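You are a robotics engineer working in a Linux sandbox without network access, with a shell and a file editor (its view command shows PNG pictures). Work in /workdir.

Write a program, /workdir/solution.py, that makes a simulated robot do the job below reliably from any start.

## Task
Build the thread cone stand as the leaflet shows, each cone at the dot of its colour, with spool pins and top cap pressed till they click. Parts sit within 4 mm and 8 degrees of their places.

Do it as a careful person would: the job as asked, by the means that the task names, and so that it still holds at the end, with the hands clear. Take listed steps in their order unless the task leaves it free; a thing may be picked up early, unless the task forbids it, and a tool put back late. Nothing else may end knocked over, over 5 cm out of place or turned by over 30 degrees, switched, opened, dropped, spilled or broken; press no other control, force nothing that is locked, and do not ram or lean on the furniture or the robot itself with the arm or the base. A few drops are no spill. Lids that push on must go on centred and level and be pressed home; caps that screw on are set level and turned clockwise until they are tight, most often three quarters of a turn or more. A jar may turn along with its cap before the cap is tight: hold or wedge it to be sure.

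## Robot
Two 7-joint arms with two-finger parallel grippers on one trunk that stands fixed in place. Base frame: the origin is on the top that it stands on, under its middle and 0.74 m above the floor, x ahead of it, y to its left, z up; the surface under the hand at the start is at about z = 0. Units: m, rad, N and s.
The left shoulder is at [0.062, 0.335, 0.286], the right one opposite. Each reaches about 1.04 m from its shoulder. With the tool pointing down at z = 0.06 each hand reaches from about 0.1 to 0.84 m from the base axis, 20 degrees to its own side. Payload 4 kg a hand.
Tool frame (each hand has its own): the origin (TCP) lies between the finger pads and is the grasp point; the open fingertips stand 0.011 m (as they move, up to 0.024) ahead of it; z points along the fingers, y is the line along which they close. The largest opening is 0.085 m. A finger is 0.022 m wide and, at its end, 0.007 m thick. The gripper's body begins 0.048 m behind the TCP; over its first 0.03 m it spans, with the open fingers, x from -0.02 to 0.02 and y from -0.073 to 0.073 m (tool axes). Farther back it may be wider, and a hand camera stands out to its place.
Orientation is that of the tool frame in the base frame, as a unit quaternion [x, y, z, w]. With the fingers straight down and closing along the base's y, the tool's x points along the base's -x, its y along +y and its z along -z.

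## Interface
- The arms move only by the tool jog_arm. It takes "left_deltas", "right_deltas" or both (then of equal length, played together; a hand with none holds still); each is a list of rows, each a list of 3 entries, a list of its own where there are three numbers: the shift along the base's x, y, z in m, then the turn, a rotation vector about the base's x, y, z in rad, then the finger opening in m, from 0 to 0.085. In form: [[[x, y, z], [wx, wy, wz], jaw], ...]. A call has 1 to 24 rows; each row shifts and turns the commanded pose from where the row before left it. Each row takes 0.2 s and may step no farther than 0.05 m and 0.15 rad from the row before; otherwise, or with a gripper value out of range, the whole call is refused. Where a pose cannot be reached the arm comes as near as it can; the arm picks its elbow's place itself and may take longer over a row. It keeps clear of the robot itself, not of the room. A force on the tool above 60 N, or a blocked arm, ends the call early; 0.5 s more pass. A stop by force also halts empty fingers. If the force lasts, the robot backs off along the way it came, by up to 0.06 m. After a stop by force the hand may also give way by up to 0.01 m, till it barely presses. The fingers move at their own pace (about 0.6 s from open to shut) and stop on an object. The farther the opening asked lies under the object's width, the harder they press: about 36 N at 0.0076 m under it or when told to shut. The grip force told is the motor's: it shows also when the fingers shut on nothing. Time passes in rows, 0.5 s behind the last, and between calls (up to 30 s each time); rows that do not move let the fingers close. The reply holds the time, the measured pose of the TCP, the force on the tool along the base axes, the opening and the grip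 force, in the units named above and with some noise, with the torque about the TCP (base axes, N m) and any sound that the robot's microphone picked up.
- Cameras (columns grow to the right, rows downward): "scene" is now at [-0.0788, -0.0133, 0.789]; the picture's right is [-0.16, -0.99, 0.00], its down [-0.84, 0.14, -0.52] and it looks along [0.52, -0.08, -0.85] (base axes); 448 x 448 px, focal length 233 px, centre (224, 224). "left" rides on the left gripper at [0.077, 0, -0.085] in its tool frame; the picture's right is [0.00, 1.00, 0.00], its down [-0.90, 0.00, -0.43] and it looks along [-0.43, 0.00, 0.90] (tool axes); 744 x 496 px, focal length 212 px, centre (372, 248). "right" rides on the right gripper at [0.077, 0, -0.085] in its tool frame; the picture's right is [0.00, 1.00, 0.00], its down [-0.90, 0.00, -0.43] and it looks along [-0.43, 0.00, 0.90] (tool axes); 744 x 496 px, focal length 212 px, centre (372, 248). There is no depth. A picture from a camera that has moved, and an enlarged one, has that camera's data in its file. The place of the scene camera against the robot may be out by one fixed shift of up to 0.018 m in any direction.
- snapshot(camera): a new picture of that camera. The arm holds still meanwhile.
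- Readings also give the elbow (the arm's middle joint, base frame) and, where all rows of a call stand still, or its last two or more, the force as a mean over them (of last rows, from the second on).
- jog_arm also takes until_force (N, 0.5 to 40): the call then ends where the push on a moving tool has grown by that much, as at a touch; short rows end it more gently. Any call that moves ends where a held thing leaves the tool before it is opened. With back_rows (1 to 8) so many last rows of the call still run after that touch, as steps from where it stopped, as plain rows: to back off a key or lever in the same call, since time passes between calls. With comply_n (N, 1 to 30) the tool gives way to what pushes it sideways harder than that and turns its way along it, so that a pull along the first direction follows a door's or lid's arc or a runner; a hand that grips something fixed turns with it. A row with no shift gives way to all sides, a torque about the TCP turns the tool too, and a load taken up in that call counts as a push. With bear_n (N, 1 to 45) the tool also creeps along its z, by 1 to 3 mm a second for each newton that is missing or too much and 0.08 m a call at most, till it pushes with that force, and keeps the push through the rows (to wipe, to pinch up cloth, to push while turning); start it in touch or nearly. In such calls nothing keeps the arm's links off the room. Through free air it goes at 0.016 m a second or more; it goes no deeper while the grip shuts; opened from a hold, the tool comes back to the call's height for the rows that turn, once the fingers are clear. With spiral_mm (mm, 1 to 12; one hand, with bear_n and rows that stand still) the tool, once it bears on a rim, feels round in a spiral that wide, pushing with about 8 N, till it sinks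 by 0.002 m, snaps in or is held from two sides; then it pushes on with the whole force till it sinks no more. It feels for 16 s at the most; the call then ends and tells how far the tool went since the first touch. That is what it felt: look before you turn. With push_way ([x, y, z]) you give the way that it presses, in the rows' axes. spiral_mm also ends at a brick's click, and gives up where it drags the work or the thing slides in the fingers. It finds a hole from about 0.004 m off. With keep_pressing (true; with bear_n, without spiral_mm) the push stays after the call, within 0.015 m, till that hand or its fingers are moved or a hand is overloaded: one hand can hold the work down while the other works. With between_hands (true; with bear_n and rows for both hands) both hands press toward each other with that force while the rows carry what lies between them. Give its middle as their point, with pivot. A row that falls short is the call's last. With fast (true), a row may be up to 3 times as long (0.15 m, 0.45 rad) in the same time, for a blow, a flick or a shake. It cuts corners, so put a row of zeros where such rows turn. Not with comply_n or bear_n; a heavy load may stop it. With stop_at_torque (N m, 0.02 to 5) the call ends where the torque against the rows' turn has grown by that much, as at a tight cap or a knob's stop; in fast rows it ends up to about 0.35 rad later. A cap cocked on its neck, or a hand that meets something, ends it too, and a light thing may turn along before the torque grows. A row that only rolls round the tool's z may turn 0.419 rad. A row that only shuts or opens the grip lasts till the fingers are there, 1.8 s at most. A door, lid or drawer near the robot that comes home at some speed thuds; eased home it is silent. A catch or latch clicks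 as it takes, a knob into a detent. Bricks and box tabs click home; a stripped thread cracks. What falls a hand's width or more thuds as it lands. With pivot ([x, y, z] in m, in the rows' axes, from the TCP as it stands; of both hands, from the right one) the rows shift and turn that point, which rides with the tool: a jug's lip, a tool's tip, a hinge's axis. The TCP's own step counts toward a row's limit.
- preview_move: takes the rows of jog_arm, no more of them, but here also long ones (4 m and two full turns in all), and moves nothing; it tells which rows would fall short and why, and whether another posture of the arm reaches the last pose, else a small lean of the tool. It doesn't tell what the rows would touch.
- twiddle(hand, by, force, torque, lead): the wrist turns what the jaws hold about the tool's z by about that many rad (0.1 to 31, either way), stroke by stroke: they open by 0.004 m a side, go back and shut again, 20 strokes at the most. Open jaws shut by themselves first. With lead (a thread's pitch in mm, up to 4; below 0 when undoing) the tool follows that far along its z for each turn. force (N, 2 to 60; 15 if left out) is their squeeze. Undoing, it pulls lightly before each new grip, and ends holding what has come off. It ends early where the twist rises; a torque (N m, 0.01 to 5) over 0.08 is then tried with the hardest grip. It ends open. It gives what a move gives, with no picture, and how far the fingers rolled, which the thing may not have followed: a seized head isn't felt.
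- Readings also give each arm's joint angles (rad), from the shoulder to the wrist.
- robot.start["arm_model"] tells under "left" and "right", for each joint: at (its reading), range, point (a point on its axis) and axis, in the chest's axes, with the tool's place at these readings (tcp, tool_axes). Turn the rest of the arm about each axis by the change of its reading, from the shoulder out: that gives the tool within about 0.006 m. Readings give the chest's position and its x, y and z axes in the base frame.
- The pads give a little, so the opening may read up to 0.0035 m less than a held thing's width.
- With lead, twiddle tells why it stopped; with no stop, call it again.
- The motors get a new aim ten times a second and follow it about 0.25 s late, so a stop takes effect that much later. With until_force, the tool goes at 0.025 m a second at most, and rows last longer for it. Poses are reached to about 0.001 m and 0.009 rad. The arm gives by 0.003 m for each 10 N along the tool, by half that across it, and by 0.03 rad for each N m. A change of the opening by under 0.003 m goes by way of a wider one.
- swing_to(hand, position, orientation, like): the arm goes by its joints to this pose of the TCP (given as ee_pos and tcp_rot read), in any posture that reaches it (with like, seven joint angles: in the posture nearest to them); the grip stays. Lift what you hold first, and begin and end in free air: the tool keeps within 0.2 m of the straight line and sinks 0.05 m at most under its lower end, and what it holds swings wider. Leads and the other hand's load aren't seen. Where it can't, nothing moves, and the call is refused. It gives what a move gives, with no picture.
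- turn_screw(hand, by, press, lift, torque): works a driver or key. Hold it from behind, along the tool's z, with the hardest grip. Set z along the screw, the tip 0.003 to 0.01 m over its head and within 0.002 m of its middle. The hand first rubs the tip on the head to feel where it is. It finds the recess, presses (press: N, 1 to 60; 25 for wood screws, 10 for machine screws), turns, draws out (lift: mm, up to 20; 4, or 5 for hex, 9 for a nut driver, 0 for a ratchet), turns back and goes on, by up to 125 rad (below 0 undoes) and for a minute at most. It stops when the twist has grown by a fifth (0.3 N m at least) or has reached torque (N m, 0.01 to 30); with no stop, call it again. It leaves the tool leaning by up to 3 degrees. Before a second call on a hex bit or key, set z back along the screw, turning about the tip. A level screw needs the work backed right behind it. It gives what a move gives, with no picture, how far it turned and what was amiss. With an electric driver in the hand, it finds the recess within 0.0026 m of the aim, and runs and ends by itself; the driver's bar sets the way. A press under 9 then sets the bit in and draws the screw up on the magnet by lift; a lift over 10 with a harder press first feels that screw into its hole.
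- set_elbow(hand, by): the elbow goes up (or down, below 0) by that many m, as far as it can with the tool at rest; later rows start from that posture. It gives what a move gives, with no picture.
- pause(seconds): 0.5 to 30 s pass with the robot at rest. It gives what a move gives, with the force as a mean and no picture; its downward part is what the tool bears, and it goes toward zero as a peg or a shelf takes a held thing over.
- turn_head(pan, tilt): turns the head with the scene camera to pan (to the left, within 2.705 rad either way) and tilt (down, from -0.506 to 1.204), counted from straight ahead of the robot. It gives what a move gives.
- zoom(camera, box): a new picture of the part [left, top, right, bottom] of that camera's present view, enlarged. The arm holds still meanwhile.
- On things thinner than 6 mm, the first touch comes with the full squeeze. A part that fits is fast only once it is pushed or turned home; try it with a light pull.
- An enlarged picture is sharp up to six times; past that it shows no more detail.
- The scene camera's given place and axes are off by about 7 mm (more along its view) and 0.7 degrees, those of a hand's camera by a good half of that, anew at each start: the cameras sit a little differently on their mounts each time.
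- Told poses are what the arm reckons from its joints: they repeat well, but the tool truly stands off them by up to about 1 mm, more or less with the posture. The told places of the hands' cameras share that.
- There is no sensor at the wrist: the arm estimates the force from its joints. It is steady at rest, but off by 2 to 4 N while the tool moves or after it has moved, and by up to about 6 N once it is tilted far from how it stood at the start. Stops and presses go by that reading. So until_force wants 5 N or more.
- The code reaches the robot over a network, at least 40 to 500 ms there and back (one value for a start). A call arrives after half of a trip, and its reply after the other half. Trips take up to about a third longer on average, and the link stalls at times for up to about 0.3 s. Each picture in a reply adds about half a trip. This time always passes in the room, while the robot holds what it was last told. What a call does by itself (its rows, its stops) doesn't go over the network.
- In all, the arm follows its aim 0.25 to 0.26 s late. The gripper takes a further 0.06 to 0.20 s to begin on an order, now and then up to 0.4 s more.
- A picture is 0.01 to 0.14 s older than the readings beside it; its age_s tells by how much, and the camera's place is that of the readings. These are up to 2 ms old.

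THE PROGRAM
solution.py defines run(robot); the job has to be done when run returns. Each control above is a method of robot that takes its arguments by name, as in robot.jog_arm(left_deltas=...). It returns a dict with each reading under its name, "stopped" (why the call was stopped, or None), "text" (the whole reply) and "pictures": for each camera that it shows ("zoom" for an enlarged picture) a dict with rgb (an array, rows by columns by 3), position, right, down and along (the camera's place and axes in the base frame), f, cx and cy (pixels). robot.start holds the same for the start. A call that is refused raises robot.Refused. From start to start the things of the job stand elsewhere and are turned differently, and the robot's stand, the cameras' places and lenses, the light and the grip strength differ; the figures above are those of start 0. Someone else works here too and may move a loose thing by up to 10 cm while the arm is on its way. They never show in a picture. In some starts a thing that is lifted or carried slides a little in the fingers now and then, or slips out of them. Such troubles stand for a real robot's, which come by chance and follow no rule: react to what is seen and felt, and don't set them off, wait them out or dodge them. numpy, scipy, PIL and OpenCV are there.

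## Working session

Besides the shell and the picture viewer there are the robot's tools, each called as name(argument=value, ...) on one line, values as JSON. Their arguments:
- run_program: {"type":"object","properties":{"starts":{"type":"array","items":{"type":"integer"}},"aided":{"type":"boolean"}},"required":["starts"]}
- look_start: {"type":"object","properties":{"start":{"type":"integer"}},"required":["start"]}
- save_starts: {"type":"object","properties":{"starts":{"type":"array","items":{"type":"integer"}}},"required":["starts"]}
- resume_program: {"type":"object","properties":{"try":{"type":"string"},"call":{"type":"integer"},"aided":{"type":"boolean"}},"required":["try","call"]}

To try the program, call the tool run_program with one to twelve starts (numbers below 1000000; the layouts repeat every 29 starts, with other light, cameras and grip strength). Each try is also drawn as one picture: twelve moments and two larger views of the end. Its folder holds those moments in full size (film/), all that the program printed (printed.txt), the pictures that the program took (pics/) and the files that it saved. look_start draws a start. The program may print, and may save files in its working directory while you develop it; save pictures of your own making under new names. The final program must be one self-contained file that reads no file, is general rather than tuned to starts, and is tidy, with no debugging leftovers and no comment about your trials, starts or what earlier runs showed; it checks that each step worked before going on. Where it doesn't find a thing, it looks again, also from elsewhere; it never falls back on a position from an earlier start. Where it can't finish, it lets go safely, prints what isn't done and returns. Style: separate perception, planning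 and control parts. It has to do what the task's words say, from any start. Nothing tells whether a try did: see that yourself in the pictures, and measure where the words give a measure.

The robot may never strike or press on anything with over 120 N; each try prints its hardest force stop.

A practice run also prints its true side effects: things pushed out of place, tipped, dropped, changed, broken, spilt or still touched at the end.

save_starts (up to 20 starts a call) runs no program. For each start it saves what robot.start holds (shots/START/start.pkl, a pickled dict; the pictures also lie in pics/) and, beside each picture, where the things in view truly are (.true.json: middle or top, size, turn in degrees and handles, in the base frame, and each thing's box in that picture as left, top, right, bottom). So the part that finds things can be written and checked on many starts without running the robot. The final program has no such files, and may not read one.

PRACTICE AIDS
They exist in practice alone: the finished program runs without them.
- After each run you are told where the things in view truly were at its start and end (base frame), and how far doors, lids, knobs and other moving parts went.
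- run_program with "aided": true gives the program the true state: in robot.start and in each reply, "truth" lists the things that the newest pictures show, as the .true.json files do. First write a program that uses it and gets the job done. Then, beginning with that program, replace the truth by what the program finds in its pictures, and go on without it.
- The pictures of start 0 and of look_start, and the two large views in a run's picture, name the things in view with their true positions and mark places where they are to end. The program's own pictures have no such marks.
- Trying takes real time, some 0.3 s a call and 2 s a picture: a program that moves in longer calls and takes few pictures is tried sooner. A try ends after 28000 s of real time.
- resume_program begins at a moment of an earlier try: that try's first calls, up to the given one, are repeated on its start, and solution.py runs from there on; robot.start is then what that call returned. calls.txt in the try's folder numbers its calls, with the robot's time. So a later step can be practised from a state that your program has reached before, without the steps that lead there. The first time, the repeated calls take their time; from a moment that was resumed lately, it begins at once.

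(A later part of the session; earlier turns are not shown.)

```bash
cd /workdir; cat src/p_job.py
```

```text
# ======================================================================================
# The job
# ======================================================================================

class SeatTrouble(Trouble):
    """A part and its seat did not meet as planned."""


class Builder:
    """Surveys the table and carries out the leaflet's steps, checking each."""

    def __init__(self, robot):
        self.robot = robot
        self.arms = [Arm(robot, side) for side in ("left", "right")]
        self.eyes = Eyes(robot, {arm.side: arm for arm in self.arms})
        self.bench, self.steps, self.unclicked = None, [], []

    # ---- moving about

    def travel(self, arm, goals, then=None):
        """Moves to the first of the goals that has a clear route and returns its number. then gives,
        for a goal's number, a pose that must be in reach from there."""
        for other in self.arms:
            if other is not arm:
                self.park(other)
        if arm.reversed and all(np.linalg.norm(goal.p - arm.pose.p) > 0.2 for goal in goals):
            self.park(arm)
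        return self.move(arm, goals, then)

    def move(self, arm, goals, then=None):
        planner = Planner(self.bench)
        for retry in (False, True):
            for number, goal in enumerate(goals):
                for path in itertools.islice(planner.routes(arm, goal, arm.load), 3):
                    if arm.can_follow(stack([path, then(number)]) if then else path):
                        arm.follow(path)
                        return number
            if goals and not retry:
                arm.raise_elbow()
        raise Trouble(f"the {arm.side} arm finds no way")

    def park(self, arm):
        if not arm.resting:
            self.move(arm, list(parked(arm)))
            if arm.reversed:
                arm.unwind()
            arm.resting = True

    def look_at(self, arm, points, distance, near=None, unlike=(), without=None):
        planner = Planner(self.bench, without)
        self.travel(arm, planner.viewpoints(arm, points, distance, near or arm.aim, unlike))

    def by_nearness(self, point, arms):
        return sorted(arms, key=lambda arm: np.linalg.norm(point - arm.chain.shoulder) + 0.15 * arm.reluctance)

    @property
    def sighted_arms(self):
        """The arms whose cameras have been measured."""
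        return [arm for arm in self.arms if arm.side in self.eyes.mounts]

    # ---- finding things

    def survey(self):
        """Finds the board, the plate and the parts, and measures the cameras on the way."""
        for arm in self.arms:
            arm.raise_elbow()
            arm.go(raised(arm), 0.04)
        views, plate, colours, board = self.find_stand()
        self.bench = bench = Bench(upright(board.p * [1, 1, 0], board.yaw), plate)
        self.steps = leaflet_steps(colours)
        for arm in self.arms:
            arm.wall_gap = bench.wall_gap
        plates, close = [], []
        for arm in self.by_nearness(plate.p, self.arms)[::-1]:
            try:
                found, wide = self.calibrate(arm)
                plates, close = plates + [found], close + wide
            except Trouble as trouble:
                print(f"Trouble: {trouble}.")
        if not plates:
            raise Trouble("neither hand camera makes out the plate")
        bench.put_plate(upright(np.mean([found.p for found in plates], axis=0), plates[-1].yaw))
        bench.measure_board(bench.plate @ plate.inverse() @ bench.board, close)
        self.eyes.mounts["scene"] = views[0].told.inverse() @ bench.board @ board.inverse() @ views[0].told
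        for view in views:
            view.pose = view.told @ self.eyes.mounts["scene"]
        for view in close + views[1:]:
            bench.update(view, LOOSE_PARTS if view in close[::2] else ())
        self.search(lambda: not bench.unseen(), seen=views[1:] + close, limit=8)

    def find_stand(self):
        """Scene views, with the plate, its dots' colours and the board as the scene camera has them."""
        for pan, tilt in ((0, 1.05), (0.3, 0.95), (-0.3, 0.95)):
            self.robot.turn_head(pan=pan, tilt=tilt)
            views = self.scene_views()
            for plate, colours in filter(None, map(find_plate, views[1:])):
                board = find_board(views[0], plate)
                if board:
                    spread = [0.002, 0.002, 0.004, 0.005, 0.005, 0.005]
                    return views, plate, colours, fit_shape(BOARD, board, views, spread, screens=[(PLATE, plate)]).pose
        raise Trouble("the base plate on its board is not to be seen")

    def scene_views(self):
        """The scene camera's whole view, then enlarged parts that cover the table."""
        return [self.eyes.take("scene")] + [self.eyes.take("scene", rectangle(0.25, 0.27, 0.03, (x, y)))
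                                            for y in (0, -0.33, 0.33) for x in (0.5, 0.2, 0.85)]

    def calibrate(self, arm):
        """Measures a hand camera's place on its mount; returns the plate's pose and some wide views."""
        poses, zooms, wide = [], [], []
        for _ in range(6):
            self.look_at(arm, self.bench.plate.to_world(PLATE.corners[4:8]), 0.3, unlike=poses)
            poses.append(arm.pose)
            zooms.append(self.eyes.take(arm.side, around(PLATE, self.bench.plate, 0.035)))
            wide.append(self.eyes.take(arm.side))
            if len(zooms) >= 3:
                found = find_plate(zooms[0]) or find_plate(zooms[-1])
                result = calibrate(zooms, found[0] if found else self.bench.plate)
                if result:
                    self.eyes.mounts[arm.side] = result[0]
                    for view in wide:
                        view.pose = view.told @ result[0]
                    return result[1], wide
        raise Trouble(f"the {arm.side} camera cannot make out the plate")

    def search(self, found, seen=(), limit=16):
        """Looks over the table from the hands until found: first where something went missing and at
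        what the views in seen hide."""
        bench = self.bench
        local = level_grid(np.arange(-0.52, 0.55, 0.04), np.arange(-0.42, 0.35, 0.04)) + 0.02 * Z
        spots = bench.board.to_world(local)
        spots[:, 2] = bench.ground.under(spots) + 0.008
        spots = spots[bench.on_table(spots) & (LEAFLET.distance(local) > 0.01)]
        spots = spots[(POST.distance(spots) > 0.02) & (COLUMNS.distance(spots) > 0.02)]
        rank = np.linalg.norm(spots - (bench.board.p if bench.lost_at is None else bench.lost_at), axis=1)
        rank += np.any([view.shows(spots, bench.bodies()) & (view.scale(spots) > 450) for view in seen], axis=0)
        spots = spots[np.argsort(rank)]
        for _ in range(limit):
            if found() or not len(spots):
                break
            view = self.view_of(circle(0.04, 0, 8) + spots[0], 0.27)
            if view:
                bench.update(view)
                spots = spots[1:][~(view.shows(spots[1:], bench.bodies(), 20) & (view.scale(spots[1:]) > 550))]
            else:
                spots = spots[np.linalg.norm(spots - spots[0], axis=1) > 0.07]
        return found()

    def view_of(self, points, distance, unlike=()):
        """A wide view of the points from whichever hand gets there, or None."""
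        for arm in self.by_nearness(points.mean(axis=0), self.sighted_arms):
            goals = Planner(self.bench).viewpoints(arm, points, distance, arm.aim, unlike)
            if goals:
                with contextlib.suppress(Trouble):
                    self.travel(arm, goals)
                    return self.eyes.take(arm.side)
        return None

    # ---- taking a part

    def choose(self, kind, seat):
        """A part of the kind and the ways to take it: to the seat, or else to the resting places that
        come with them."""
        if not self.search(lambda: self.bench.free(kind)):
            raise Trouble(f"no {kind.name} is to be found")
        things = sorted(self.bench.free(kind), key=lambda t: np.linalg.norm(t.middle - (seat or self.bench.plate).p)
                        - 0.3 * (t.rating > SURE) - t.inspected)
        for direct, limit in ((True, 6), (False, 16), (True, 16)) if seat else ((False, 16),):
            for thing in things:
                planner = Planner(self.bench, thing)
                if not direct and thing.staged > 2:
                    continue
                lies = thing.pose.tilt > 0.8
                for goals in [seat @ kind.symmetries] if direct else self.resting_places(planner, kind, lies):
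                    ways = planner.transfers(thing, goals, self.sighted_arms, limit, anyhow=not direct)
                    if ways:
                        return thing, ways, None if direct else goals
        return things[0], [], None

    def resting_places(self, planner, kind, may_lie):
        """Sets of poses at which a part may be set down: standing, or else on its side."""
        spots = planner.free_spots(kind, [arm for arm in self.sighted_arms if not arm.hemmed_in] or self.arms)
        standing = [spot @ kind.symmetries for spot in spots]
        turns = attitudes(kind)[np.abs(attitudes(kind)[:, 2, 2]) < 0.5]
        lying = [resting(kind.shape, turns, spot.p, self.bench.ground) for spot in spots if may_lie and len(turns)]
        return [stack(goals) for goals in (standing, lying) if goals]

    def fetch(self, kind, seat):
        """Picks up a part in a grip that suits the seat, and returns the arm that has it. With no seat,
        only puts the part aside."""
        for _ in range(12):
            if self.bench.lost_at is not None:
                self.search(lambda: not self.bench.unseen(), limit=4)
                self.bench.lost_at = None
            thing, ways, stage = self.choose(kind, seat)
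            arm = ways[0].arm if ways else self.by_nearness(thing.middle, self.sighted_arms)[0]
            ways = [way for way in ways if way.arm is arm]
            try:
                if not thing.inspected:
                    self.inspect(arm, thing, hovering(ways[0].grasp) if ways else arm.aim)
                elif not ways:
                    self.bench.forget(thing)
                    raise Trouble(f"the {kind.name} cannot be taken where it is")
                elif self.take(thing, ways):
                    if stage:
                        self.set_down(arm, stage, thing.staged + 1)
                    if not (stage and seat):
                        return arm
            except Trouble:
                thing.setbacks.update({(arm, way.hold.pitch): 3 for way in ways})
                raise
        raise Trouble(f"the {kind.name} was not picked up")

    def make_room(self, steps):
        """Puts aside the parts of these steps that the growing stand would hem in."""
        for number, step in enumerate(steps):
            later = self.bench.after(steps[:number])
            seats = later.seat(step) @ step.kind.symmetries
            for thing in later.free(step.kind):
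                near = thing.state == "loose" and later.stand_gap(thing.middle) < STAND_ROOM
                if near and not Planner(later, thing).transfers(thing, seats, self.sighted_arms, 5):
                    self.insist(lambda: self.fetch(step.kind, None), 2, needed=False)

    def inspect(self, arm, thing, near):
        """Measures a loose thing from close by, and forgets it if it is not there."""
        shape, tried = thing.kind.shape, []
        while len(tried) < 3 and thing in self.bench.things and not thing.inspected:
            self.look_at(arm, thing.pose.to_world(shape.corners), 0.22 + 0.3 * shape.radius, near, tried, thing)
            tried.append(arm.pose)
            self.bench.update(self.eyes.take(arm.side), [thing.kind])
            if thing in self.bench.things:
                self.bench.inspect(self.eyes.take(arm.side, around(*thing.body, 0.025)), thing)
        if thing in self.bench.things and not thing.inspected:
            self.bench.forget(thing, ghost=True)

    def take(self, thing, ways):
        """Grips the thing in the first way that works out; returns False if it has to be looked at anew."""
        arm, kind = ways[0].arm, thing.kind
        arm.opening = ways[0].hold.opening
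        way = ways[self.travel(arm, [hovering(way.grasp) for way in ways], lambda i: ways[i].grasp)]
        if arm.opening != way.hold.opening:
            arm.grip(way.hold.opening)
        if not self.still_clear(arm, thing, way.grasp):
            return False
        view = self.eyes.take(arm.side, around(*thing.body, 0.012))
        fit = refit(view, thing, self.bench.bodies(thing))
        if fit.support < 0.3 or np.linalg.norm(fit.pose.to_world(kind.shape.middle) - thing.middle) > 0.006:
            thing.state, thing.inspected = "loose", False
            return False
        grasp = fit.pose @ thing.pose.inverse() @ way.grasp
        arm.go(hovering(grasp).shifted(0.3 * (grasp.p - hovering(grasp).p)))
        for force in (7, 9):
            touched = arm.feel(grasp, force) and gap(arm.pose, grasp) > 0.003
            if not touched:
                break
        tool = arm.pose
        if not touched:
            arm.grip(0)
        if touched or not (-0.002 if kind.slim else -0.005) < arm.width - way.hold.width < 0.007:
            arm.grip(way.hold.opening)
            arm.go(hovering(grasp))
            thing.setbacks[arm, way.hold.pitch] += 1
            thing.state, thing.inspected = "loose", False
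            if kind.slim and sum(thing.setbacks.values()) > 1:
                self.bench.forget(thing, ghost=True)
            return False
        self.bench.forget(thing)
        held = way.hold.pose.inverse().shifted((tool.inverse() @ grasp).p * [1, 0, 1])
        arm.load = Load(kind, held, held, arm.width)
        arm.go(arm.aim.shifted(0.03 * Z), 0.01)
        return True

    def still_clear(self, arm, thing, grasp):
        """Looks round from above a grasp; returns whether nothing has been moved into the hand's way."""
        self.bench.update(self.eyes.take(arm.side))
        if thing not in self.bench.things or self.bench.lost_at is not None:
            return False
        return np.isfinite(Planner(self.bench, thing).crowding(grasp.flat(), hand_points(millimetres(arm.opening)))[0])

    def set_down(self, arm, goals, staged):
        """Leaves the load at one of the goal poses, to be taken again."""
        load = arm.load
        places = Planner(self.bench).placings(arm, load, goals)
        tools = [place @ load.held.inverse() for place in places]
        number = self.travel(arm, [tool.shifted(0.04 * Z) for tool in tools], lambda i: tools[i])
        self.measure_load(arm)
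        tool = places[number] @ load.held.inverse()
        arm.go(tool.shifted(0.02 * Z))
        for force in (5, 9):
            if arm.pose.p[2] > tool.p[2] + 0.004:
                arm.feel(tool.shifted(-0.005 * Z), force, GENTLE_STEP)
        arm.release()
        self.bench.things.append(Thing(load.kind, places[number], scale=1000, staged=staged))
        arm.go(hovering(arm.aim))

    # ---- putting a part in

    def measure_load(self, arm, view=None):
        """Fits the load's pose in the fingers; returns whether it was made out."""
        view = view or self.eyes.take(arm.side, around(arm.load.kind.shape, arm.pose @ arm.load.held, 0.02))
        fit = fit_held(view, arm.load, arm.pose)
        made_out = fit.support > 0.3 or arm.load.kind.slim
        if made_out:
            arm.load.held = arm.pose.inverse() @ fit.pose
        return made_out

    def sight_in(self, arm, step):
        """Brings the load near its seat and measures both; returns the pose that the load must take."""
        load = arm.load
        for attempt in range(4):
            planner = Planner(self.bench)
            ways = [(goal, peek) for goal in planner.placings(arm, load, self.bench.seat(step) @ step.kind.symmetries)
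                    for peek in planner.peeks(arm, load, goal, step)[attempt:attempt + 2]]
            goal = ways[self.travel(arm, [peek for _, peek in ways], lambda i: ways[i][0] @ load.held.inverse())][0]
            mouth, before = goal.p + step.entry * Z, load.held
            view = self.eyes.take(arm.side, np.r_[around(load.kind.shape, arm.pose @ load.held, 0.012),
                                                  circle(0.02, 0, 8) + mouth])
            if not self.measure_load(arm, view) or gap(before, load.held) > 0.008:
                continue
            shape, pose = self.bench.target(step)
            screens = [thing.body for thing in self.bench.things if thing.pose is not pose]
            screens.append((load.kind.shape, arm.pose @ load.held))
            fit = fit_shape(shape, pose, [view], [0.002, 0.002, 0, 0.003, 0.003, 0.006], pivot=mouth, screens=screens)
            if fit.support > 0.3:
                return goal.shifted(((fit.pose @ pose.inverse()).to_world(mouth) - mouth) * [1, 1, 0])
        raise SeatTrouble(f"the seat of the {step.kind.name} was not made out")

    def gauge(self, arm, step):
        """Touches down beside the seat's mouth, to feel how far a slim part has slid in the fingers."""
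        load, beside = arm.load, self.bench.seat(step) @ Pose([0.005, 0.005, step.entry])
        places = Planner(self.bench).placings(arm, load, beside @ step.kind.symmetries)
        tools = [place @ load.held.inverse() for place in places]
        tool = tools[self.travel(arm, [tool.shifted(0.03 * Z) for tool in tools], lambda i: tools[i])]
        arm.feel(tool.shifted(-0.014 * Z), 6, GENTLE_STEP)
        load.taken = load.held = arm.pose.inverse() @ (arm.pose @ load.held).at_height(beside.p[2])
        arm.go(arm.aim.shifted(0.025 * Z))

    def slide_in(self, arm, step, goal):
        """Lowers the load onto its seat, trying round the mouth if it stands on the rim; returns whether
        it went in."""
        load = arm.load
        for offset in around_mouth(arm.aim):
            tool = goal.shifted(offset) @ load.held.inverse()
            above, below = tool.shifted((step.entry + 0.02) * Z), tool.shifted(-0.005 * Z)
            arm.go(above)
            arm.feel(below, 6, GENTLE_STEP if step.entry < 0.03 else 0.004)
            height = arm.pose.p[2] - tool.p[2]
            if height > (SEATED if step.clicks else 0.0025) and abs(height - step.entry) > 0.0015:
                arm.feel(below, 10, GENTLE_STEP)
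            if arm.pose.p[2] - tool.p[2] > SEATED and not load.kind.slim:
                self.measure_load(arm)
            if (arm.pose @ load.held).p[2] < goal.p[2] + SEATED or step.clicks and arm.clicked:
                return True
            arm.go(arm.aim.at_height(above.p[2]))
        return False

    def press_home(self, arm, force):
        """Presses down from a touch, and eases off again."""
        if not arm.feel(arm.aim.shifted(-0.015 * Z), force, 0.0015):
            arm.jog(stack([arm.aim.at_height(arm.pose.p[2])]))

    def press_with_fingertips(self, arm, top):
        """Presses on a part's top with the shut hand, where the grip was too weak to make it click."""
        arm.grip(0)
        tool = Pose(top - fingertip_reach(0) * arm.aim.axis, arm.aim.R)
        self.travel(arm, [tool.shifted(0.03 * Z)], lambda _: tool)
        if arm.feel(tool.shifted(-0.004 * Z), 8):
            self.press_home(arm, 35)
        arm.go(hovering(arm.aim))

    def put_in(self, step):
        """Fetches the step's part, unless a hand has it already, and leaves it on its seat."""
        arm = next((arm for arm in self.arms if arm.load), None) or self.fetch(step.kind, self.bench.seat(step))
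        if step.kind.slim:
            self.gauge(arm, step)
        goal = self.sight_in(arm, step)
        arm.clicked = False
        if not self.slide_in(arm, step, goal):
            raise SeatTrouble(f"the {step.kind.name} did not go in")
        if step.clicks and not arm.clicked:
            self.press_home(arm, 24)
        self.bench.note_seated(step, goal)
        arm.release()
        arm.go(hovering(arm.aim))

    def confirm(self, arm, step):
        """Checks that a released part is on its seat, from elsewhere too if need be."""
        thing, tried = self.bench.seated[step], []
        shape, goal = thing.body
        for attempt in range(3):
            if attempt:
                self.look_at(arm, goal.to_world(shape.corners), 0.22, unlike=tried, without=thing)
            tried.append(arm.pose)
            view, screens = self.eyes.take(arm.side, around(shape, goal, 0.012)), self.bench.bodies(thing)
            fit = fit_shape(shape, goal, [view], [0.0015, 0.0015, 0.001, 0.008, 0.008, 0], screens=screens)
            if fit.support > 0.3:
                thing.pose = Pose(fit.pose.p, goal.R).at_height(goal.p[2])
                return
        self.bench.note_unseated(step)
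        raise SeatTrouble(f"the {step.kind.name} is not on its seat")

    def install(self, step):
        if step not in self.bench.seated:
            self.put_in(step)
        thing = self.bench.seated[step]
        arm = min(self.sighted_arms, key=lambda arm: np.linalg.norm(arm.pose.p - thing.middle))
        if step.clicks and not arm.clicked:
            self.press_with_fingertips(arm, thing.pose.to_world(step.kind.shape.height * Z))
        self.confirm(arm, step)
        if step.clicks and not arm.clicked:
            self.unclicked.append(step)

    # ---- the whole job

    def recover(self):
        """Finds out after a trouble whether the hands still hold their loads, and sets down one that
        has failed twice, to take it anew."""
        for arm in self.arms:
            if arm.load:
                load, arm.load = arm.load, None
                arm.grip(0)
                if arm.width > 0.4 * load.width:
                    arm.load = load
                    load.setbacks += 1
                    if load.setbacks > 1 + load.kind.slim:
                        self.unload(arm)
                else:
                    self.bench.lost_at = arm.pose.p * [1, 1, 0]
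                    arm.grip(load.width + GRASP_PLAY)

    def check_plate(self):
        """Looks whether the plate, with what is built on it, has been moved."""
        bench = self.bench
        arm = min(self.sighted_arms, key=lambda arm: (arm.load is None, arm.reluctance))
        with contextlib.suppress(Trouble):
            self.look_at(arm, bench.plate.to_world(PLATE.corners[4:8]), 0.33)
        view = self.eyes.take(arm.side, around(PLATE, bench.plate, 0.1))
        found = find_plate(view)
        fits = [fit_shape(PLATE, start, [view], [0.004, 0.004, 0, 0, 0, 0.03], screens=bench.bodies()[3:])
                for start in [bench.plate] + ([found[0]] if found else [])]
        fit = max(fits, key=lambda fit: fit.support)
        if fit.support > 0.4 and gap(fit.pose, bench.plate) > 0.002:
            bench.put_plate(fit.pose)

    def unload(self, arm):
        """Sets the load down wherever the arm can."""
        for goals in self.resting_places(Planner(self.bench), arm.load.kind, True):
            with contextlib.suppress(Trouble):
                return self.set_down(arm, goals, 1)

    def let_go(self, arm):
        """Lowers the load onto whatever is right below it, and leaves it there."""
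        arm.feel(arm.aim.at_height(0), 6)
        arm.release()
        arm.go(hovering(arm.aim))

    def insist(self, action, attempts, needed=True):
        """Tries an action until it goes through."""
        for attempts_left in reversed(range(attempts)):
            try:
                return action()
            except (Trouble, self.robot.Refused) as trouble:
                self.recover()
                if needed and not attempts_left:
                    raise
                print(f"Trouble: {trouble}.")
                if isinstance(trouble, SeatTrouble):
                    self.check_plate()

    def review(self):
        """Looks the finished stand over from two sides, and takes off the list what is out of place."""
        outer = {step: thing for step, thing in self.bench.seated.items() if step.kind in (*CONES.values(), BAR, CAP)}
        points, doubtful, poses = np.array([thing.middle for thing in outer.values()]), set(outer), []
        arm = self.by_nearness(self.bench.plate.p, self.sighted_arms)[0]
        for _ in range(3):
            with contextlib.suppress(Trouble):
                self.look_at(arm, points, 0.3, unlike=poses)
            poses.append(arm.pose)
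            view = self.eyes.take(arm.side, np.r_[points + 0.06 * Z, points - 0.06 * Z])
            doubtful = {step for step in doubtful
                        if refit(view, outer[step], self.bench.bodies(outer[step])).support <= 0.3}
            if not doubtful:
                break
        for step in doubtful:
            self.bench.note_unseated(step)

    def build(self):
        self.survey()
        first_cone = next(number for number, step in enumerate(self.steps) if step.kind in CONES.values())
        for number, step in enumerate(self.steps):
            if number == first_cone:
                self.make_room(self.steps[number:])
            self.insist(lambda: self.install(step), 7)
        self.review()

    def finish(self):
        """Sets down what the hands hold, takes them clear and tells what is not done."""
        for arm in self.arms if self.bench else []:
            if arm.load:
                self.unload(arm)
            with contextlib.suppress(Trouble):
                if arm.load:
                    self.let_go(arm)
                self.park(arm)
        undone = [step.kind.name for step in self.steps if step not in self.bench.seated]
        undone += [step.kind.name + " (no click heard)" for step in self.unclicked] + ["all parts"] * (not self.steps)
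        print("Not in place: " + ", ".join(undone) + "." if undone else "The stand is built.")


def run(robot):
    builder = Builder(robot)
    try:
        builder.build()
    except (Trouble, robot.Refused) as trouble:
        print(f"Stopped: {trouble}.")
    finally:
        builder.finish()
```

```bash
cd /workdir; cat src/f_parts.py src/g_bench.py
```

```text
@functools.lru_cache(maxsize=None)
def attitudes(kind):
    """The orientations in which a part may rest on a level top, standing ones first."""
    step = min(0.4, 0.6 * kind.width / kind.shape.radius)

    def all_round(span):
        return upright(np.zeros(3), compass(int(np.ceil(span / step)), span))

    ways = [all_round(2 * np.pi / kind.turns)]
    if kind is not BAR:
        ways.append(all_round(np.pi if kind.two_ended else 2 * np.pi) @ Pose(R=rot(Y * (np.pi / 2 + kind.slope))))
    if kind in (HOLDER, CAP):
        ways.append(Pose(R=rot(np.pi * Y)))
    return stack(ways).R


def resting(shape, turn, middle, ground):
    """The pose of a shape that is let down onto the ground with its middle over a spot."""
    pose = Pose(middle - turn @ shape.middle, turn)
    return pose.shifted(np.multiply.outer(ground.lack(pose.to_world(shape.surface)), Z))


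def ways_to_rest(shape, pose, ground):
    """Poses near a level one, each with how far its tilt may be off: level, and tipped over an edge."""
    middle, corners = pose.to_world(shape.middle), pose.to_world(shape.corners)
    levels = np.unique(ground.under(middle + circle(0.004, 0, 8)).round(3))
    feet = (pose.to_world(shape.surface)[:, None] + circle(0.004, 0, 4)).reshape(-1, 3) * [1, 1, 0]
    rise = ground.under(feet) - levels[0]
    edge = rise.max() > 0.002
    ways = [(pose.shifted((level - corners[:, 2].min()) * Z), 0.015 if edge else 0.004) for level in levels]
    if edge and rise.min() < 0.002:
        uphill = unit(feet[rise > 0.002].mean(axis=0) - feet[rise < 0.002].mean(axis=0))
        least = min(0.3, rise.max() / np.ptp(corners @ uphill))
        ways += [(resting(shape, rot(angle * np.cross(uphill, Z)) @ pose.R, middle, ground), 0.3 * least)
                 for angle in (1.1 * least, 1.7 * least)]
    return ways


def end_for_end(kind, pose):
    """The poses for which a lying slim part may be mistaken: turned round, or moved along by its thin end."""
    both = pose, pose.turned_about(pose.to_world(kind.shape.middle), rot(np.pi * Z))
    return [way.shifted(shift * way.axis) for way in both for shift in (-0.012, 0, 0.012)]


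def coloured(kind, turn):
    """The corners of what shows a part's colour: standing steel mirrors the table, except on top."""
    shape = kind.shape
    if kind.slim and abs(turn[2, 2]) > 0.8:
        return shape.corners[(shape.corners - shape.middle)[:, 2] * turn[2, 2] > 0.25 * shape.height]
    return shape.solids[0].corners


def match_colour(view, kind, pose, reach):
    """How well the part's colour fills its outline and ends there, 1 at best, and the pose, moved by
    up to reach, at which it does."""
    body = pose.to_world(coloured(kind, pose.R))
    middle = body.mean(axis=0)
    scale = view.scale(middle)
    shrink = min(1.0, (14 if reach else 28) / (scale * kind.width))
    corners = view.project(body) * shrink
    rim, slack = int(np.ceil(0.22 * kind.width * scale * shrink)), int(reach * scale * shrink)
    origin = np.floor(corners.min(axis=0)) - rim - 1
    size = (corners.max(axis=0) - origin).astype(int) + rim + 3
    if size.max() > 600:
        return 0.0, pose

    def silhouette(points):
        hull = cv2.convexHull(np.rint((view.project(points) * shrink - origin) * 16).astype(np.int32))
        return cv2.fillConvexPoly(np.zeros(size[::-1], np.float32), hull, 1, shift=4)

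    inside = silhouette(body)
    border = cv2.dilate(inside, cv2.getStructuringElement(cv2.MORPH_ELLIPSE, (2 * rim + 1,) * 2)) - inside
    for other in (pose.to_world(solid.corners) for solid in kind.shape.solids[1:]):
        if view.scale(other).mean() > 1.03 * scale and not kind.slim:
            inside *= 1 - 0.95 * silhouette(other)
    patch = cv2.warpAffine(colour_evidence(view, kind.material), np.c_[np.eye(2) * shrink, slack - origin],
                           tuple((size + 2 * slack).tolist()), borderValue=0.5)
    scores = cv2.matchTemplate(patch, inside / inside.sum() - border / border.sum(), cv2.TM_CCORR)
    _, score, _, place = cv2.minMaxLoc(scores)
    moved = view.on_level(view.project(middle) + (np.array(place) - slack) / shrink, middle[2])
    return score, pose.shifted(moved - middle)


def colour_evidence(view, material):
    return np.where(view.blind, 0.5, view.masks[material]).astype(np.float32)


def colour_patches(view, kind, wanted):
    """The middle pixels of the part-sized patches of its colour, at places that wanted lets pass."""
    pixels = np.argwhere((view.masks[kind.material] & ~view.blind)[::3, ::3])[:, ::-1] * 3
    spots = view.on_level(pixels, MAT_TOP + min(kind.shape.height / 2, kind.width))
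    keep = wanted(spots) & (view.scale(spots) * kind.width > 5.5)
    pixels, spots = pixels[keep], spots[keep]
    radius = min(kind.shape.radius, 2 * kind.width) if kind.slim else kind.shape.radius
    for _ in range(150):
        if not len(spots):
            break
        near = np.linalg.norm(spots - spots[0], axis=1) < 2.2 * radius
        middle = spots[near].mean(axis=0)
        near = np.linalg.norm(spots - middle, axis=1) < 1.4 * radius
        if 9 * near.sum() > 0.25 * (view.scale(middle) * kind.width) ** 2:
            yield pixels[near].mean(axis=0)
        near[0] = True
        pixels, spots = pixels[~near], spots[~near]


# A part as one view has it: the rating is 1 at best, and scale is the view's in pixels per metre.
Sighting = namedtuple("Sighting", "pose rating scale")


def fit_part(view, kind, guess, ways, screens):
    """The best sighting that comes of the ways in which a part may rest where the view has the guess."""
    best, pixel = Sighting(guess, 0.0, 0.0), view.project(guess.to_world(kind.shape.middle))
    for pose, tilt in ways:
        middle = pose.to_world(kind.shape.middle)
        pose, scale = pose.shifted(view.on_level(pixel, middle[2]) - middle), view.scale(middle)
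        shift = 0.001 + 0.03 * max(kind.width, kind.shape.radius) + 1 / scale
        stands = abs(pose.axis[2]) > 0.8 and kind is not BAR
        spin = 0.12 * (not kind.round) if stands else min(0.12, 0.2 * kind.width / kind.shape.radius)
        fit = fit_shape(kind.shape, pose, [view], [shift, shift, 0, tilt, tilt, spin], screens=screens)
        rating = (fit.support * min(1, fit.shown / 0.5) + match_colour(view, kind, fit.pose, 0)[0]) / 2
        rating -= 0.03 * (pose.tilt > 0.8) + 0.015 * (tilt > 0.015)
        if rating > best.rating:
            best = Sighting(fit.pose, rating, scale)
    return best


def hole_darkness(view, pose):
    """How much darker the middle of the cap's foot is than the face round it."""
    def tones(radii):
        pixels = view.project(pose.to_world(np.concatenate([circle(r, 0, 12) for r in radii])))
        return cv2.remap(view.tone.mean(axis=2), pixels[None].astype(np.float32), None, cv2.INTER_LINEAR)

    return np.percentile(tones((0.0065, 0.008)), 25) - np.percentile(tones((0.0008, 0.0016, 0.0024)), 25)


def right_way_round(view, sighting, screens):
    """The cap as it was sighted, or end for end: its ends look alike but for the hole in its foot."""
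    def merit(way):
        foot_shows = unit(way.pose.p - view.pose.p) @ way.pose.axis > 0.2
        return way.rating + foot_shows * (0.5 if hole_darkness(view, way.pose) > 0.2 else -0.5)

    flipped = sighting.pose @ Pose(CAP.shape.height * Z, rot(np.pi * Y))
    return max(sighting, fit_part(view, CAP, flipped, [(flipped, 0.016)], screens), key=merit)


def sight_parts(view, kind, ground, screens, wanted, tries=3):
    """The sightings of a kind of part that lies loose in the view."""
    sightings = []
    for pixel in colour_patches(view, kind, wanted):
        matches = []
        for turn in attitudes(kind):
            centre = coloured(kind, turn).mean(axis=0)
            height = -((kind.shape.corners - centre) @ turn[2]).min()
            height += ground.under(view.on_level(pixel, MAT_TOP + height))
            pose = Pose(view.on_level(pixel, height) - turn @ centre, turn)
            matches.append(match_colour(view, kind, pose, 0.7 * kind.shape.radius))
        order = sorted(range(len(matches)), key=lambda i: -matches[i][0])
        if matches[order[0]][0] > 0.3:
            guesses = [matches[i][1] for i in order[:tries] + [0] * (kind.round and 0 not in order[:tries])]
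            sighting = max((fit_part(view, kind, guess, ways_to_rest(kind.shape, guess, ground), screens)
                            for guess in guesses), key=lambda s: s.rating)
            if sighting.rating > 0.38 and wanted(sighting.pose.to_world([kind.shape.middle]))[0]:
                sightings.append(sighting)
    return sightings


SURE = 0.6


@dataclass(eq=False)
class Thing:
    """A part on the table; its state is loose, racked or seated. Setbacks holds, by arm and pitch,
    the added cost of the grips that have failed on it."""
    kind: Kind
    pose: Pose
    state: str = "loose"
    rating: float = 1.0
    scale: float = 0.0
    inspected: bool = False
    staged: int = 0
    setbacks: Counter = field(default_factory=Counter)

    @property
    def body(self):
        return self.kind.shape, self.pose

    @property
    def middle(self):
        return self.pose.to_world(self.kind.shape.middle)


def overlap(body, other):
    """How deep a body's surface reaches into another body; below 0 where they are apart."""
    (shape, pose), (other_shape, other_pose) = body, other
    apart = np.linalg.norm(pose.to_world(shape.middle) - other_pose.to_world(other_shape.middle))
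    if apart > shape.radius + other_shape.radius:
        return shape.radius + other_shape.radius - apart
    return -other_shape.distance(other_pose.to_local(pose.to_world(shape.surface))).min()


def refit(view, thing, screens):
    """A close fit of a thing whose pose is well known."""
    spin = 0 if thing.kind.round and abs(thing.pose.axis[2]) > 0.8 else min(0.03, 0.0015 / thing.kind.shape.radius)
    return fit_shape(*thing.body, [view], [0.002, 0.002, 0.0003, 0.003, 0.003, spin], screens=screens)


def fit_slim(view, load, pose, axes, pivot):
    """Fits a slim part between the fingers by its ends. Its slide along itself hardly shows and is left
    to be felt; a wide tip is looked for only once it has failed to go in."""
    kind, tips = load.kind, np.linspace(-0.18, 0.18, 19) if load.setbacks else [0.0]
    fits = [fit_shape(kind.shape.ends, pose.turned_about(pivot, rot(tip * axes[:, 1])), [view],
                      [0.0017, 0.0004, 0.0002, 0, 0.012, 0], axes, pivot) for tip in tips]
    best = max(fits, key=lambda fit: fit.support - 0.5 * angle_of(fit.pose.R @ pose.R.T))
    return fit_shape(kind.shape, best.pose, [view], [0, 0.0003, 0, 0.003, 0, 0.006 * (not kind.round)], axes, pivot)


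def fit_held(view, load, tool):
    """Fits a part between the fingers, which may have slid down or tipped from the pose at which they
    took it."""
    kind, pose, pivot, closing = load.kind, tool @ load.taken, tool.to_world(0.012 * Z), tool.R[:, 1]
    down = -unit(Z - closing * closing[2])
    axes = np.c_[np.cross(closing, down), closing, down]
    if kind.slim:
        return fit_slim(view, load, pose, axes, pivot)

    def fits_from(starts, spread):
        return [fit_shape(kind.shape, start, [view], spread, axes, pivot) for start in starts]

    slid = pose.shifted(np.outer(np.arange(0, 0.026, 0.002), down))
    fits = fits_from(slid, [0.0007, 0.0005, 0.0012, 0.004, 0.012, 0.006])
    fits += fits_from([pose, pose.shifted(0.01 * down)], [0.002, 0.0005, 0.004, 0.004, 0.08, 0.02])
    if kind.slope and max(fit.support for fit in fits) < 0.45:
        flat_on_a_pad = [pose.turned_about(pivot, rot(side * kind.slope * axes[:, 0])) for side in (1, -1)]
        fits += fits_from(flat_on_a_pad, [0.002, 0.001, 0.003, 0.03, 0.04, 0])

    def merit(fit):
        tipped, moved = angle_of(fit.pose.R @ pose.R.T) > 0.035, np.linalg.norm(fit.pose.p - pose.p) > 0.003
        return fit.support - 0.05 * tipped - 0.04 * moved + 0.02 * (fit is fits[0])

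    return max(fits, key=merit)


class Bench:
    """What is known of the things on the table."""

    def __init__(self, board, plate):
        self.things, self.seated, self.ghosts = [], {}, []
        self.missing = LOOSE_PARTS + RACKED_PARTS
        self.lost_at = None
        self.board = board
        self.put_plate(plate)

    def put_plate(self, plate):
        """Takes a new pose of the plate, which carries the seated parts along."""
        for thing in self.seated.values():
            thing.pose = plate @ self.plate.inverse() @ thing.pose
        self.plate = plate
        self.ground = Relief([(BOARD, self.board), (PLATE, plate)], 0.0)

    def wall_gap(self, points):
        return WALL_Y - self.board.to_local(points)[..., 1]

    def on_table(self, points):
        local = self.board.to_local(points)[..., :2]
        return ((local > TABLE_LOW) & (local < TABLE_HIGH)).all(axis=-1) & (points[..., 0] > -0.03)

    def stand_gap(self, points):
        """How far the points are from the plate's row of holes, seen from above."""
        x, y, _ = np.moveaxis(self.plate.to_local(points), -1, 0)
        return np.hypot((np.abs(x) - HOLES_X[-1]).clip(0), y)

    def slots(self, kind):
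        """The poses of the rack's slots for a slim part."""
        row, z = (PIN_SLOTS, PIN_SLOT_FLOOR) if kind is PIN else (MAST_SLOTS, MAT_TOP)
        return [self.board @ Pose([x, RACK_Y, z]) for x in row]

    def measure_board(self, guess, views):
        """Fits the board, and notes the pins and masts in its rack, these in the order that fits better."""
        starts = [upright(guess.p, yaw) for yaw in (guess.yaw, self.plate.yaw)]
        self.board = max((fit_shape(BOARD, start, views, [0.004, 0.004, 0, 0, 0, 0.008], screens=[(PLATE, self.plate)])
                          for start in starts), key=lambda fit: fit.support).pose
        self.put_plate(self.plate)

        def support(masts):
            return sum(fit_shape(kind.shape, slot, [view], [0.002, 0.002, 0.0005, 0, 0, 0]).support
                       for kind, slot in zip(masts, self.slots(LOWER_MAST)) for view in views)

        masts = max(itertools.permutations((LOWER_MAST, UPPER_MAST)), key=support)
        for kind, slot in zip((PIN,) * 4 + masts, self.slots(PIN) + self.slots(LOWER_MAST)):
            self.things.append(Thing(kind, slot, "racked", inspected=True))

    def bodies(self, without=None):
        return [(BOARD, self.board), (LEAFLET, self.board), (PLATE, self.plate)] + [
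            thing.body for thing in self.things if thing is not without]

    def seat(self, step):
        """The pose at which the step's part ends: in line with the part that it goes on."""
        seat = self.plate @ Pose([step.x, 0, step.z])
        return Pose(self.seated[step.on].pose.p, seat.R).at_height(seat.p[2]) if step.on else seat

    def target(self, step):
        """The body that takes up the step's part."""
        if not step.on:
            return PLATE, self.plate
        below = self.seated[step.on]
        return BAR_WITH_PEG if below.kind is BAR else below.kind.shape, below.pose

    def note_seated(self, step, pose):
        self.seated[step] = Thing(step.kind, pose, "seated")
        self.things.append(self.seated[step])
        self.missing.remove(step.kind)

    def note_unseated(self, step):
        thing = self.seated.pop(step)
        self.things.remove(thing)
        self.missing.append(step.kind)
        self.lost_at = thing.middle

    def after(self, steps):
        """The bench as it will be once the steps are done."""
        later = copy.copy(self)
        later.things, later.seated, later.missing = list(self.things), dict(self.seated), list(self.missing)
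        for step in steps:
            for thing in later.free(step.kind)[:1]:
                later.forget(thing)
            later.note_seated(step, later.seat(step))
        return later

    def free(self, kind):
        """The likeliest sightings of the kind's parts that are yet to be built in."""
        found = sorted((t for t in self.things if t.kind is kind and t.state != "seated"), key=lambda t: -t.rating)
        return found[:self.missing.count(kind)]

    def unseen(self):
        """The kinds of which some part has not been seen well."""
        return {kind for kind in self.missing
                if sum(t.rating > SURE or t.inspected for t in self.free(kind)) < self.missing.count(kind)}

    def forget(self, thing, ghost=False):
        """Drops a thing; a ghost is a place that only looked like it."""
        self.things.remove(thing)
        if ghost:
            self.ghosts.append(thing)

    def open_to(self, view, kind):
        """A test of which places in the view a loose part of the kind may be seen at."""
        others = [t.body for t in self.things
                  if t.state != "loose" or t.kind is not kind and t.rating > SURE and t in self.free(t.kind)]
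        walls = [(LEAFLET, self.board), (POST, Pose()), (COLUMNS, Pose())]

        def wanted(spots):
            on_table = self.on_table(spots)
            on_table[on_table] = view.shows(spots[on_table], others + walls, margin=0)
            return on_table

        return wanted, others

    def update(self, view, kinds=()):
        """Drops the loose parts that are gone from the view, and looks in it for those of the given
        kinds and for all that are not known well."""
        kinds = set(kinds)
        for thing in [t for t in self.things if t.state == "loose" and not t.kind.slim]:
            corners, screens = thing.pose.to_world(thing.kind.shape.corners), self.bodies(thing)[1:]
            if view.scale(thing.middle) * thing.kind.width > 13 and view.shows(corners, screens).mean() > 0.8:
                if match_colour(view, thing.kind, thing.pose, 0.012)[0] < 0.15:
                    self.forget(thing, ghost=thing.rating < SURE and not thing.inspected)
                    kinds.add(thing.kind)
                    self.lost_at = thing.middle if thing.rating > SURE else self.lost_at
        for kind in sorted(kinds | self.unseen(), key=lambda k: (-k.shape.radius, k.name)):
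            if kind.slim and self._back_in_rack(view, kind):
                continue
            wanted, others = self.open_to(view, kind)
            for sighting in sight_parts(view, kind, self.ground, others, wanted):
                if not kind.slim or self._plausible(kind, sighting.pose, others):
                    self._merge(Thing(kind, sighting.pose, "loose", sighting.rating, sighting.scale))
            self._prune()
        if not self.unseen():
            self.lost_at = None

    def _back_in_rack(self, view, kind):
        """Looks whether a slim part has fallen back into one of the empty slots."""
        spread = [0.0005, 0.0005, 0, 0.03, 0.03, 0.1 * (not kind.round)]
        for slot in self.slots(kind):
            empty = all(np.linalg.norm(t.pose.p - slot.p) > 0.005 for t in self.things if t.state == "racked")
            if empty and view.scale(slot.p) * kind.width > 5.5:
                fit = fit_shape(kind.shape, slot, [view], spread, pivot=slot.p, screens=self.open_to(view, kind)[1])
                if fit.support + match_colour(view, kind, fit.pose, 0)[0] > 0.95:
                    self.things.append(Thing(kind, fit.pose, "racked", inspected=True))
                    return True
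        return False

    def _plausible(self, kind, pose, others):
        """Whether a part can be at the pose; the plate's edges look like slim parts that lie there."""
        depth = max(overlap((kind.shape, pose), other) for other in others + [(PLATE, self.plate)])
        if not kind.slim:
            return depth < 0.005
        points = self.plate.to_local(pose.to_world(kind.shape.surface))
        off_edge = PLATE.solids[0].distance(points * [1, 1, 0] + PLATE_TOP / 2 * Z)
        return depth < 0.002 and np.abs(off_edge).mean() > 0.0075

    def _prune(self):
        """Drops the doubtful sightings that clash with a better one, or are one too many of their kind."""
        def clash(thing, other):
            play = 0.3 * thing.kind.width
            within = other.kind.shape.distance(other.pose.to_local(thing.middle)) < play
            return within or overlap(other.body, thing.body) > play

        for thing in sorted(self.things, key=lambda t: t.rating):
            if thing.state == "loose" and not thing.inspected:
                clashes = any(other.rating > thing.rating and clash(thing, other) for other in self.things)
                if clashes or thing.rating < SURE and thing not in self.free(thing.kind):
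                    self.forget(thing)

    def _merge(self, new):
        def close(thing):
            reach = 0.5 * new.kind.width + 0.5 * new.kind.shape.radius
            return thing.kind is new.kind and np.linalg.norm(thing.middle - new.middle) < reach

        if new.rating < 0.65 and any(map(close, self.ghosts)):
            return
        old = next((t for t in self.things if t.state == "loose" and close(t)), None)
        if old is None:
            self.things.append(new)
        elif old.inspected and np.linalg.norm(old.middle - new.middle) < 0.008:
            return
        elif new.rating + 0.1 * np.log(new.scale / old.scale) > old.rating or new.rating > 0.7:
            old.pose, old.rating, old.scale, old.inspected = new.pose, new.rating, new.scale, False

    def inspect(self, view, thing):
        """Measures a loose thing in a close view; it counts as inspected if it is really there."""
        kind = thing.kind
        wanted, others = self.open_to(view, kind)
        sightings = sight_parts(view, kind, self.ground, others, wanted, tries=6)
        sightings = [s for s in sightings if np.linalg.norm(s.pose.p - thing.pose.p) < 2.2 * kind.shape.radius]
        sightings.append(fit_part(view, kind, thing.pose, [(thing.pose, 0.016)], others))
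        best = max(sightings, key=lambda s: s.rating)
        if kind.slim and best.pose.tilt > 0.8:
            sightings += [fit_part(view, kind, pose, [(pose, 0.004)], others) for pose in end_for_end(kind, best.pose)]
        thing.pose, thing.rating, thing.scale = max(sightings, key=lambda s: s.rating)
        whole = view.frames(thing.pose.to_world(kind.shape.corners)).all()
        clear = thing.rating > (0.45 if kind.slim else 0.5)
        thing.inspected = whole and clear and self._plausible(kind, thing.pose, others)


class Eyes:
    """Takes pictures and keeps what is known of each camera."""

    def __init__(self, robot, arms):
        self.robot, self.arms = robot, arms
        self.mounts = {}
        self.lenses = {name: View(picture) for name, picture in robot.start["pictures"].items()}
        self.mat = {name: mat_colour(view.rgb) for name, view in self.lenses.items()}

    def take(self, camera, points=None):
        """A view from the camera, enlarged to the points where there are some."""
        if points is None:
            picture = self.robot.snapshot(camera=camera)["pictures"][camera]
            self.lenses[camera] = View(picture)
        else:
            picture = self.robot.zoom(camera=camera, box=self._box(camera, points))["pictures"]["zoom"]
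        view = View(picture, self.mounts.get(camera, Pose()), [(POST, Pose())])
        for side, arm in self.arms.items():
            view.screens += [(finger_shape(max(round(arm.width * 1000) - 1, 0)), arm.pose)]
            view.screens += [] if side == camera else [(WRIST, arm.pose), (arm.chain.links(arm.joints), Pose())]
        colour = mat_colour(view.rgb)
        if colour is not None and (points is None or self.mat[camera] is None):
            self.mat[camera] = colour
        view.masks = colour_masks(view, self.mat["scene"] if self.mat[camera] is None else self.mat[camera])
        return view

    def _box(self, camera, points):
        lens = self.lenses[camera]
        lens.pose = self.arms[camera].pose @ CAMERA if camera in self.arms else lens.told
        lens.pose = lens.pose @ self.mounts.get(camera, Pose())
        pixels = lens.project(points).clip(0, lens.size)
        low, high = pixels.min(axis=0), pixels.max(axis=0)
        half = lens.size / 2 * np.clip(((high - low) / lens.size).max(), 1 / 6, 1)
        middle = np.clip((low + high) / 2, half, lens.size - half)
        return np.r_[middle - half, middle + half].tolist()


def around(shape, pose, margin):
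    corners = pose.to_world(shape.corners)
    return np.concatenate([corners + margin * d for d in (X, -X, Y, -Y)])
```

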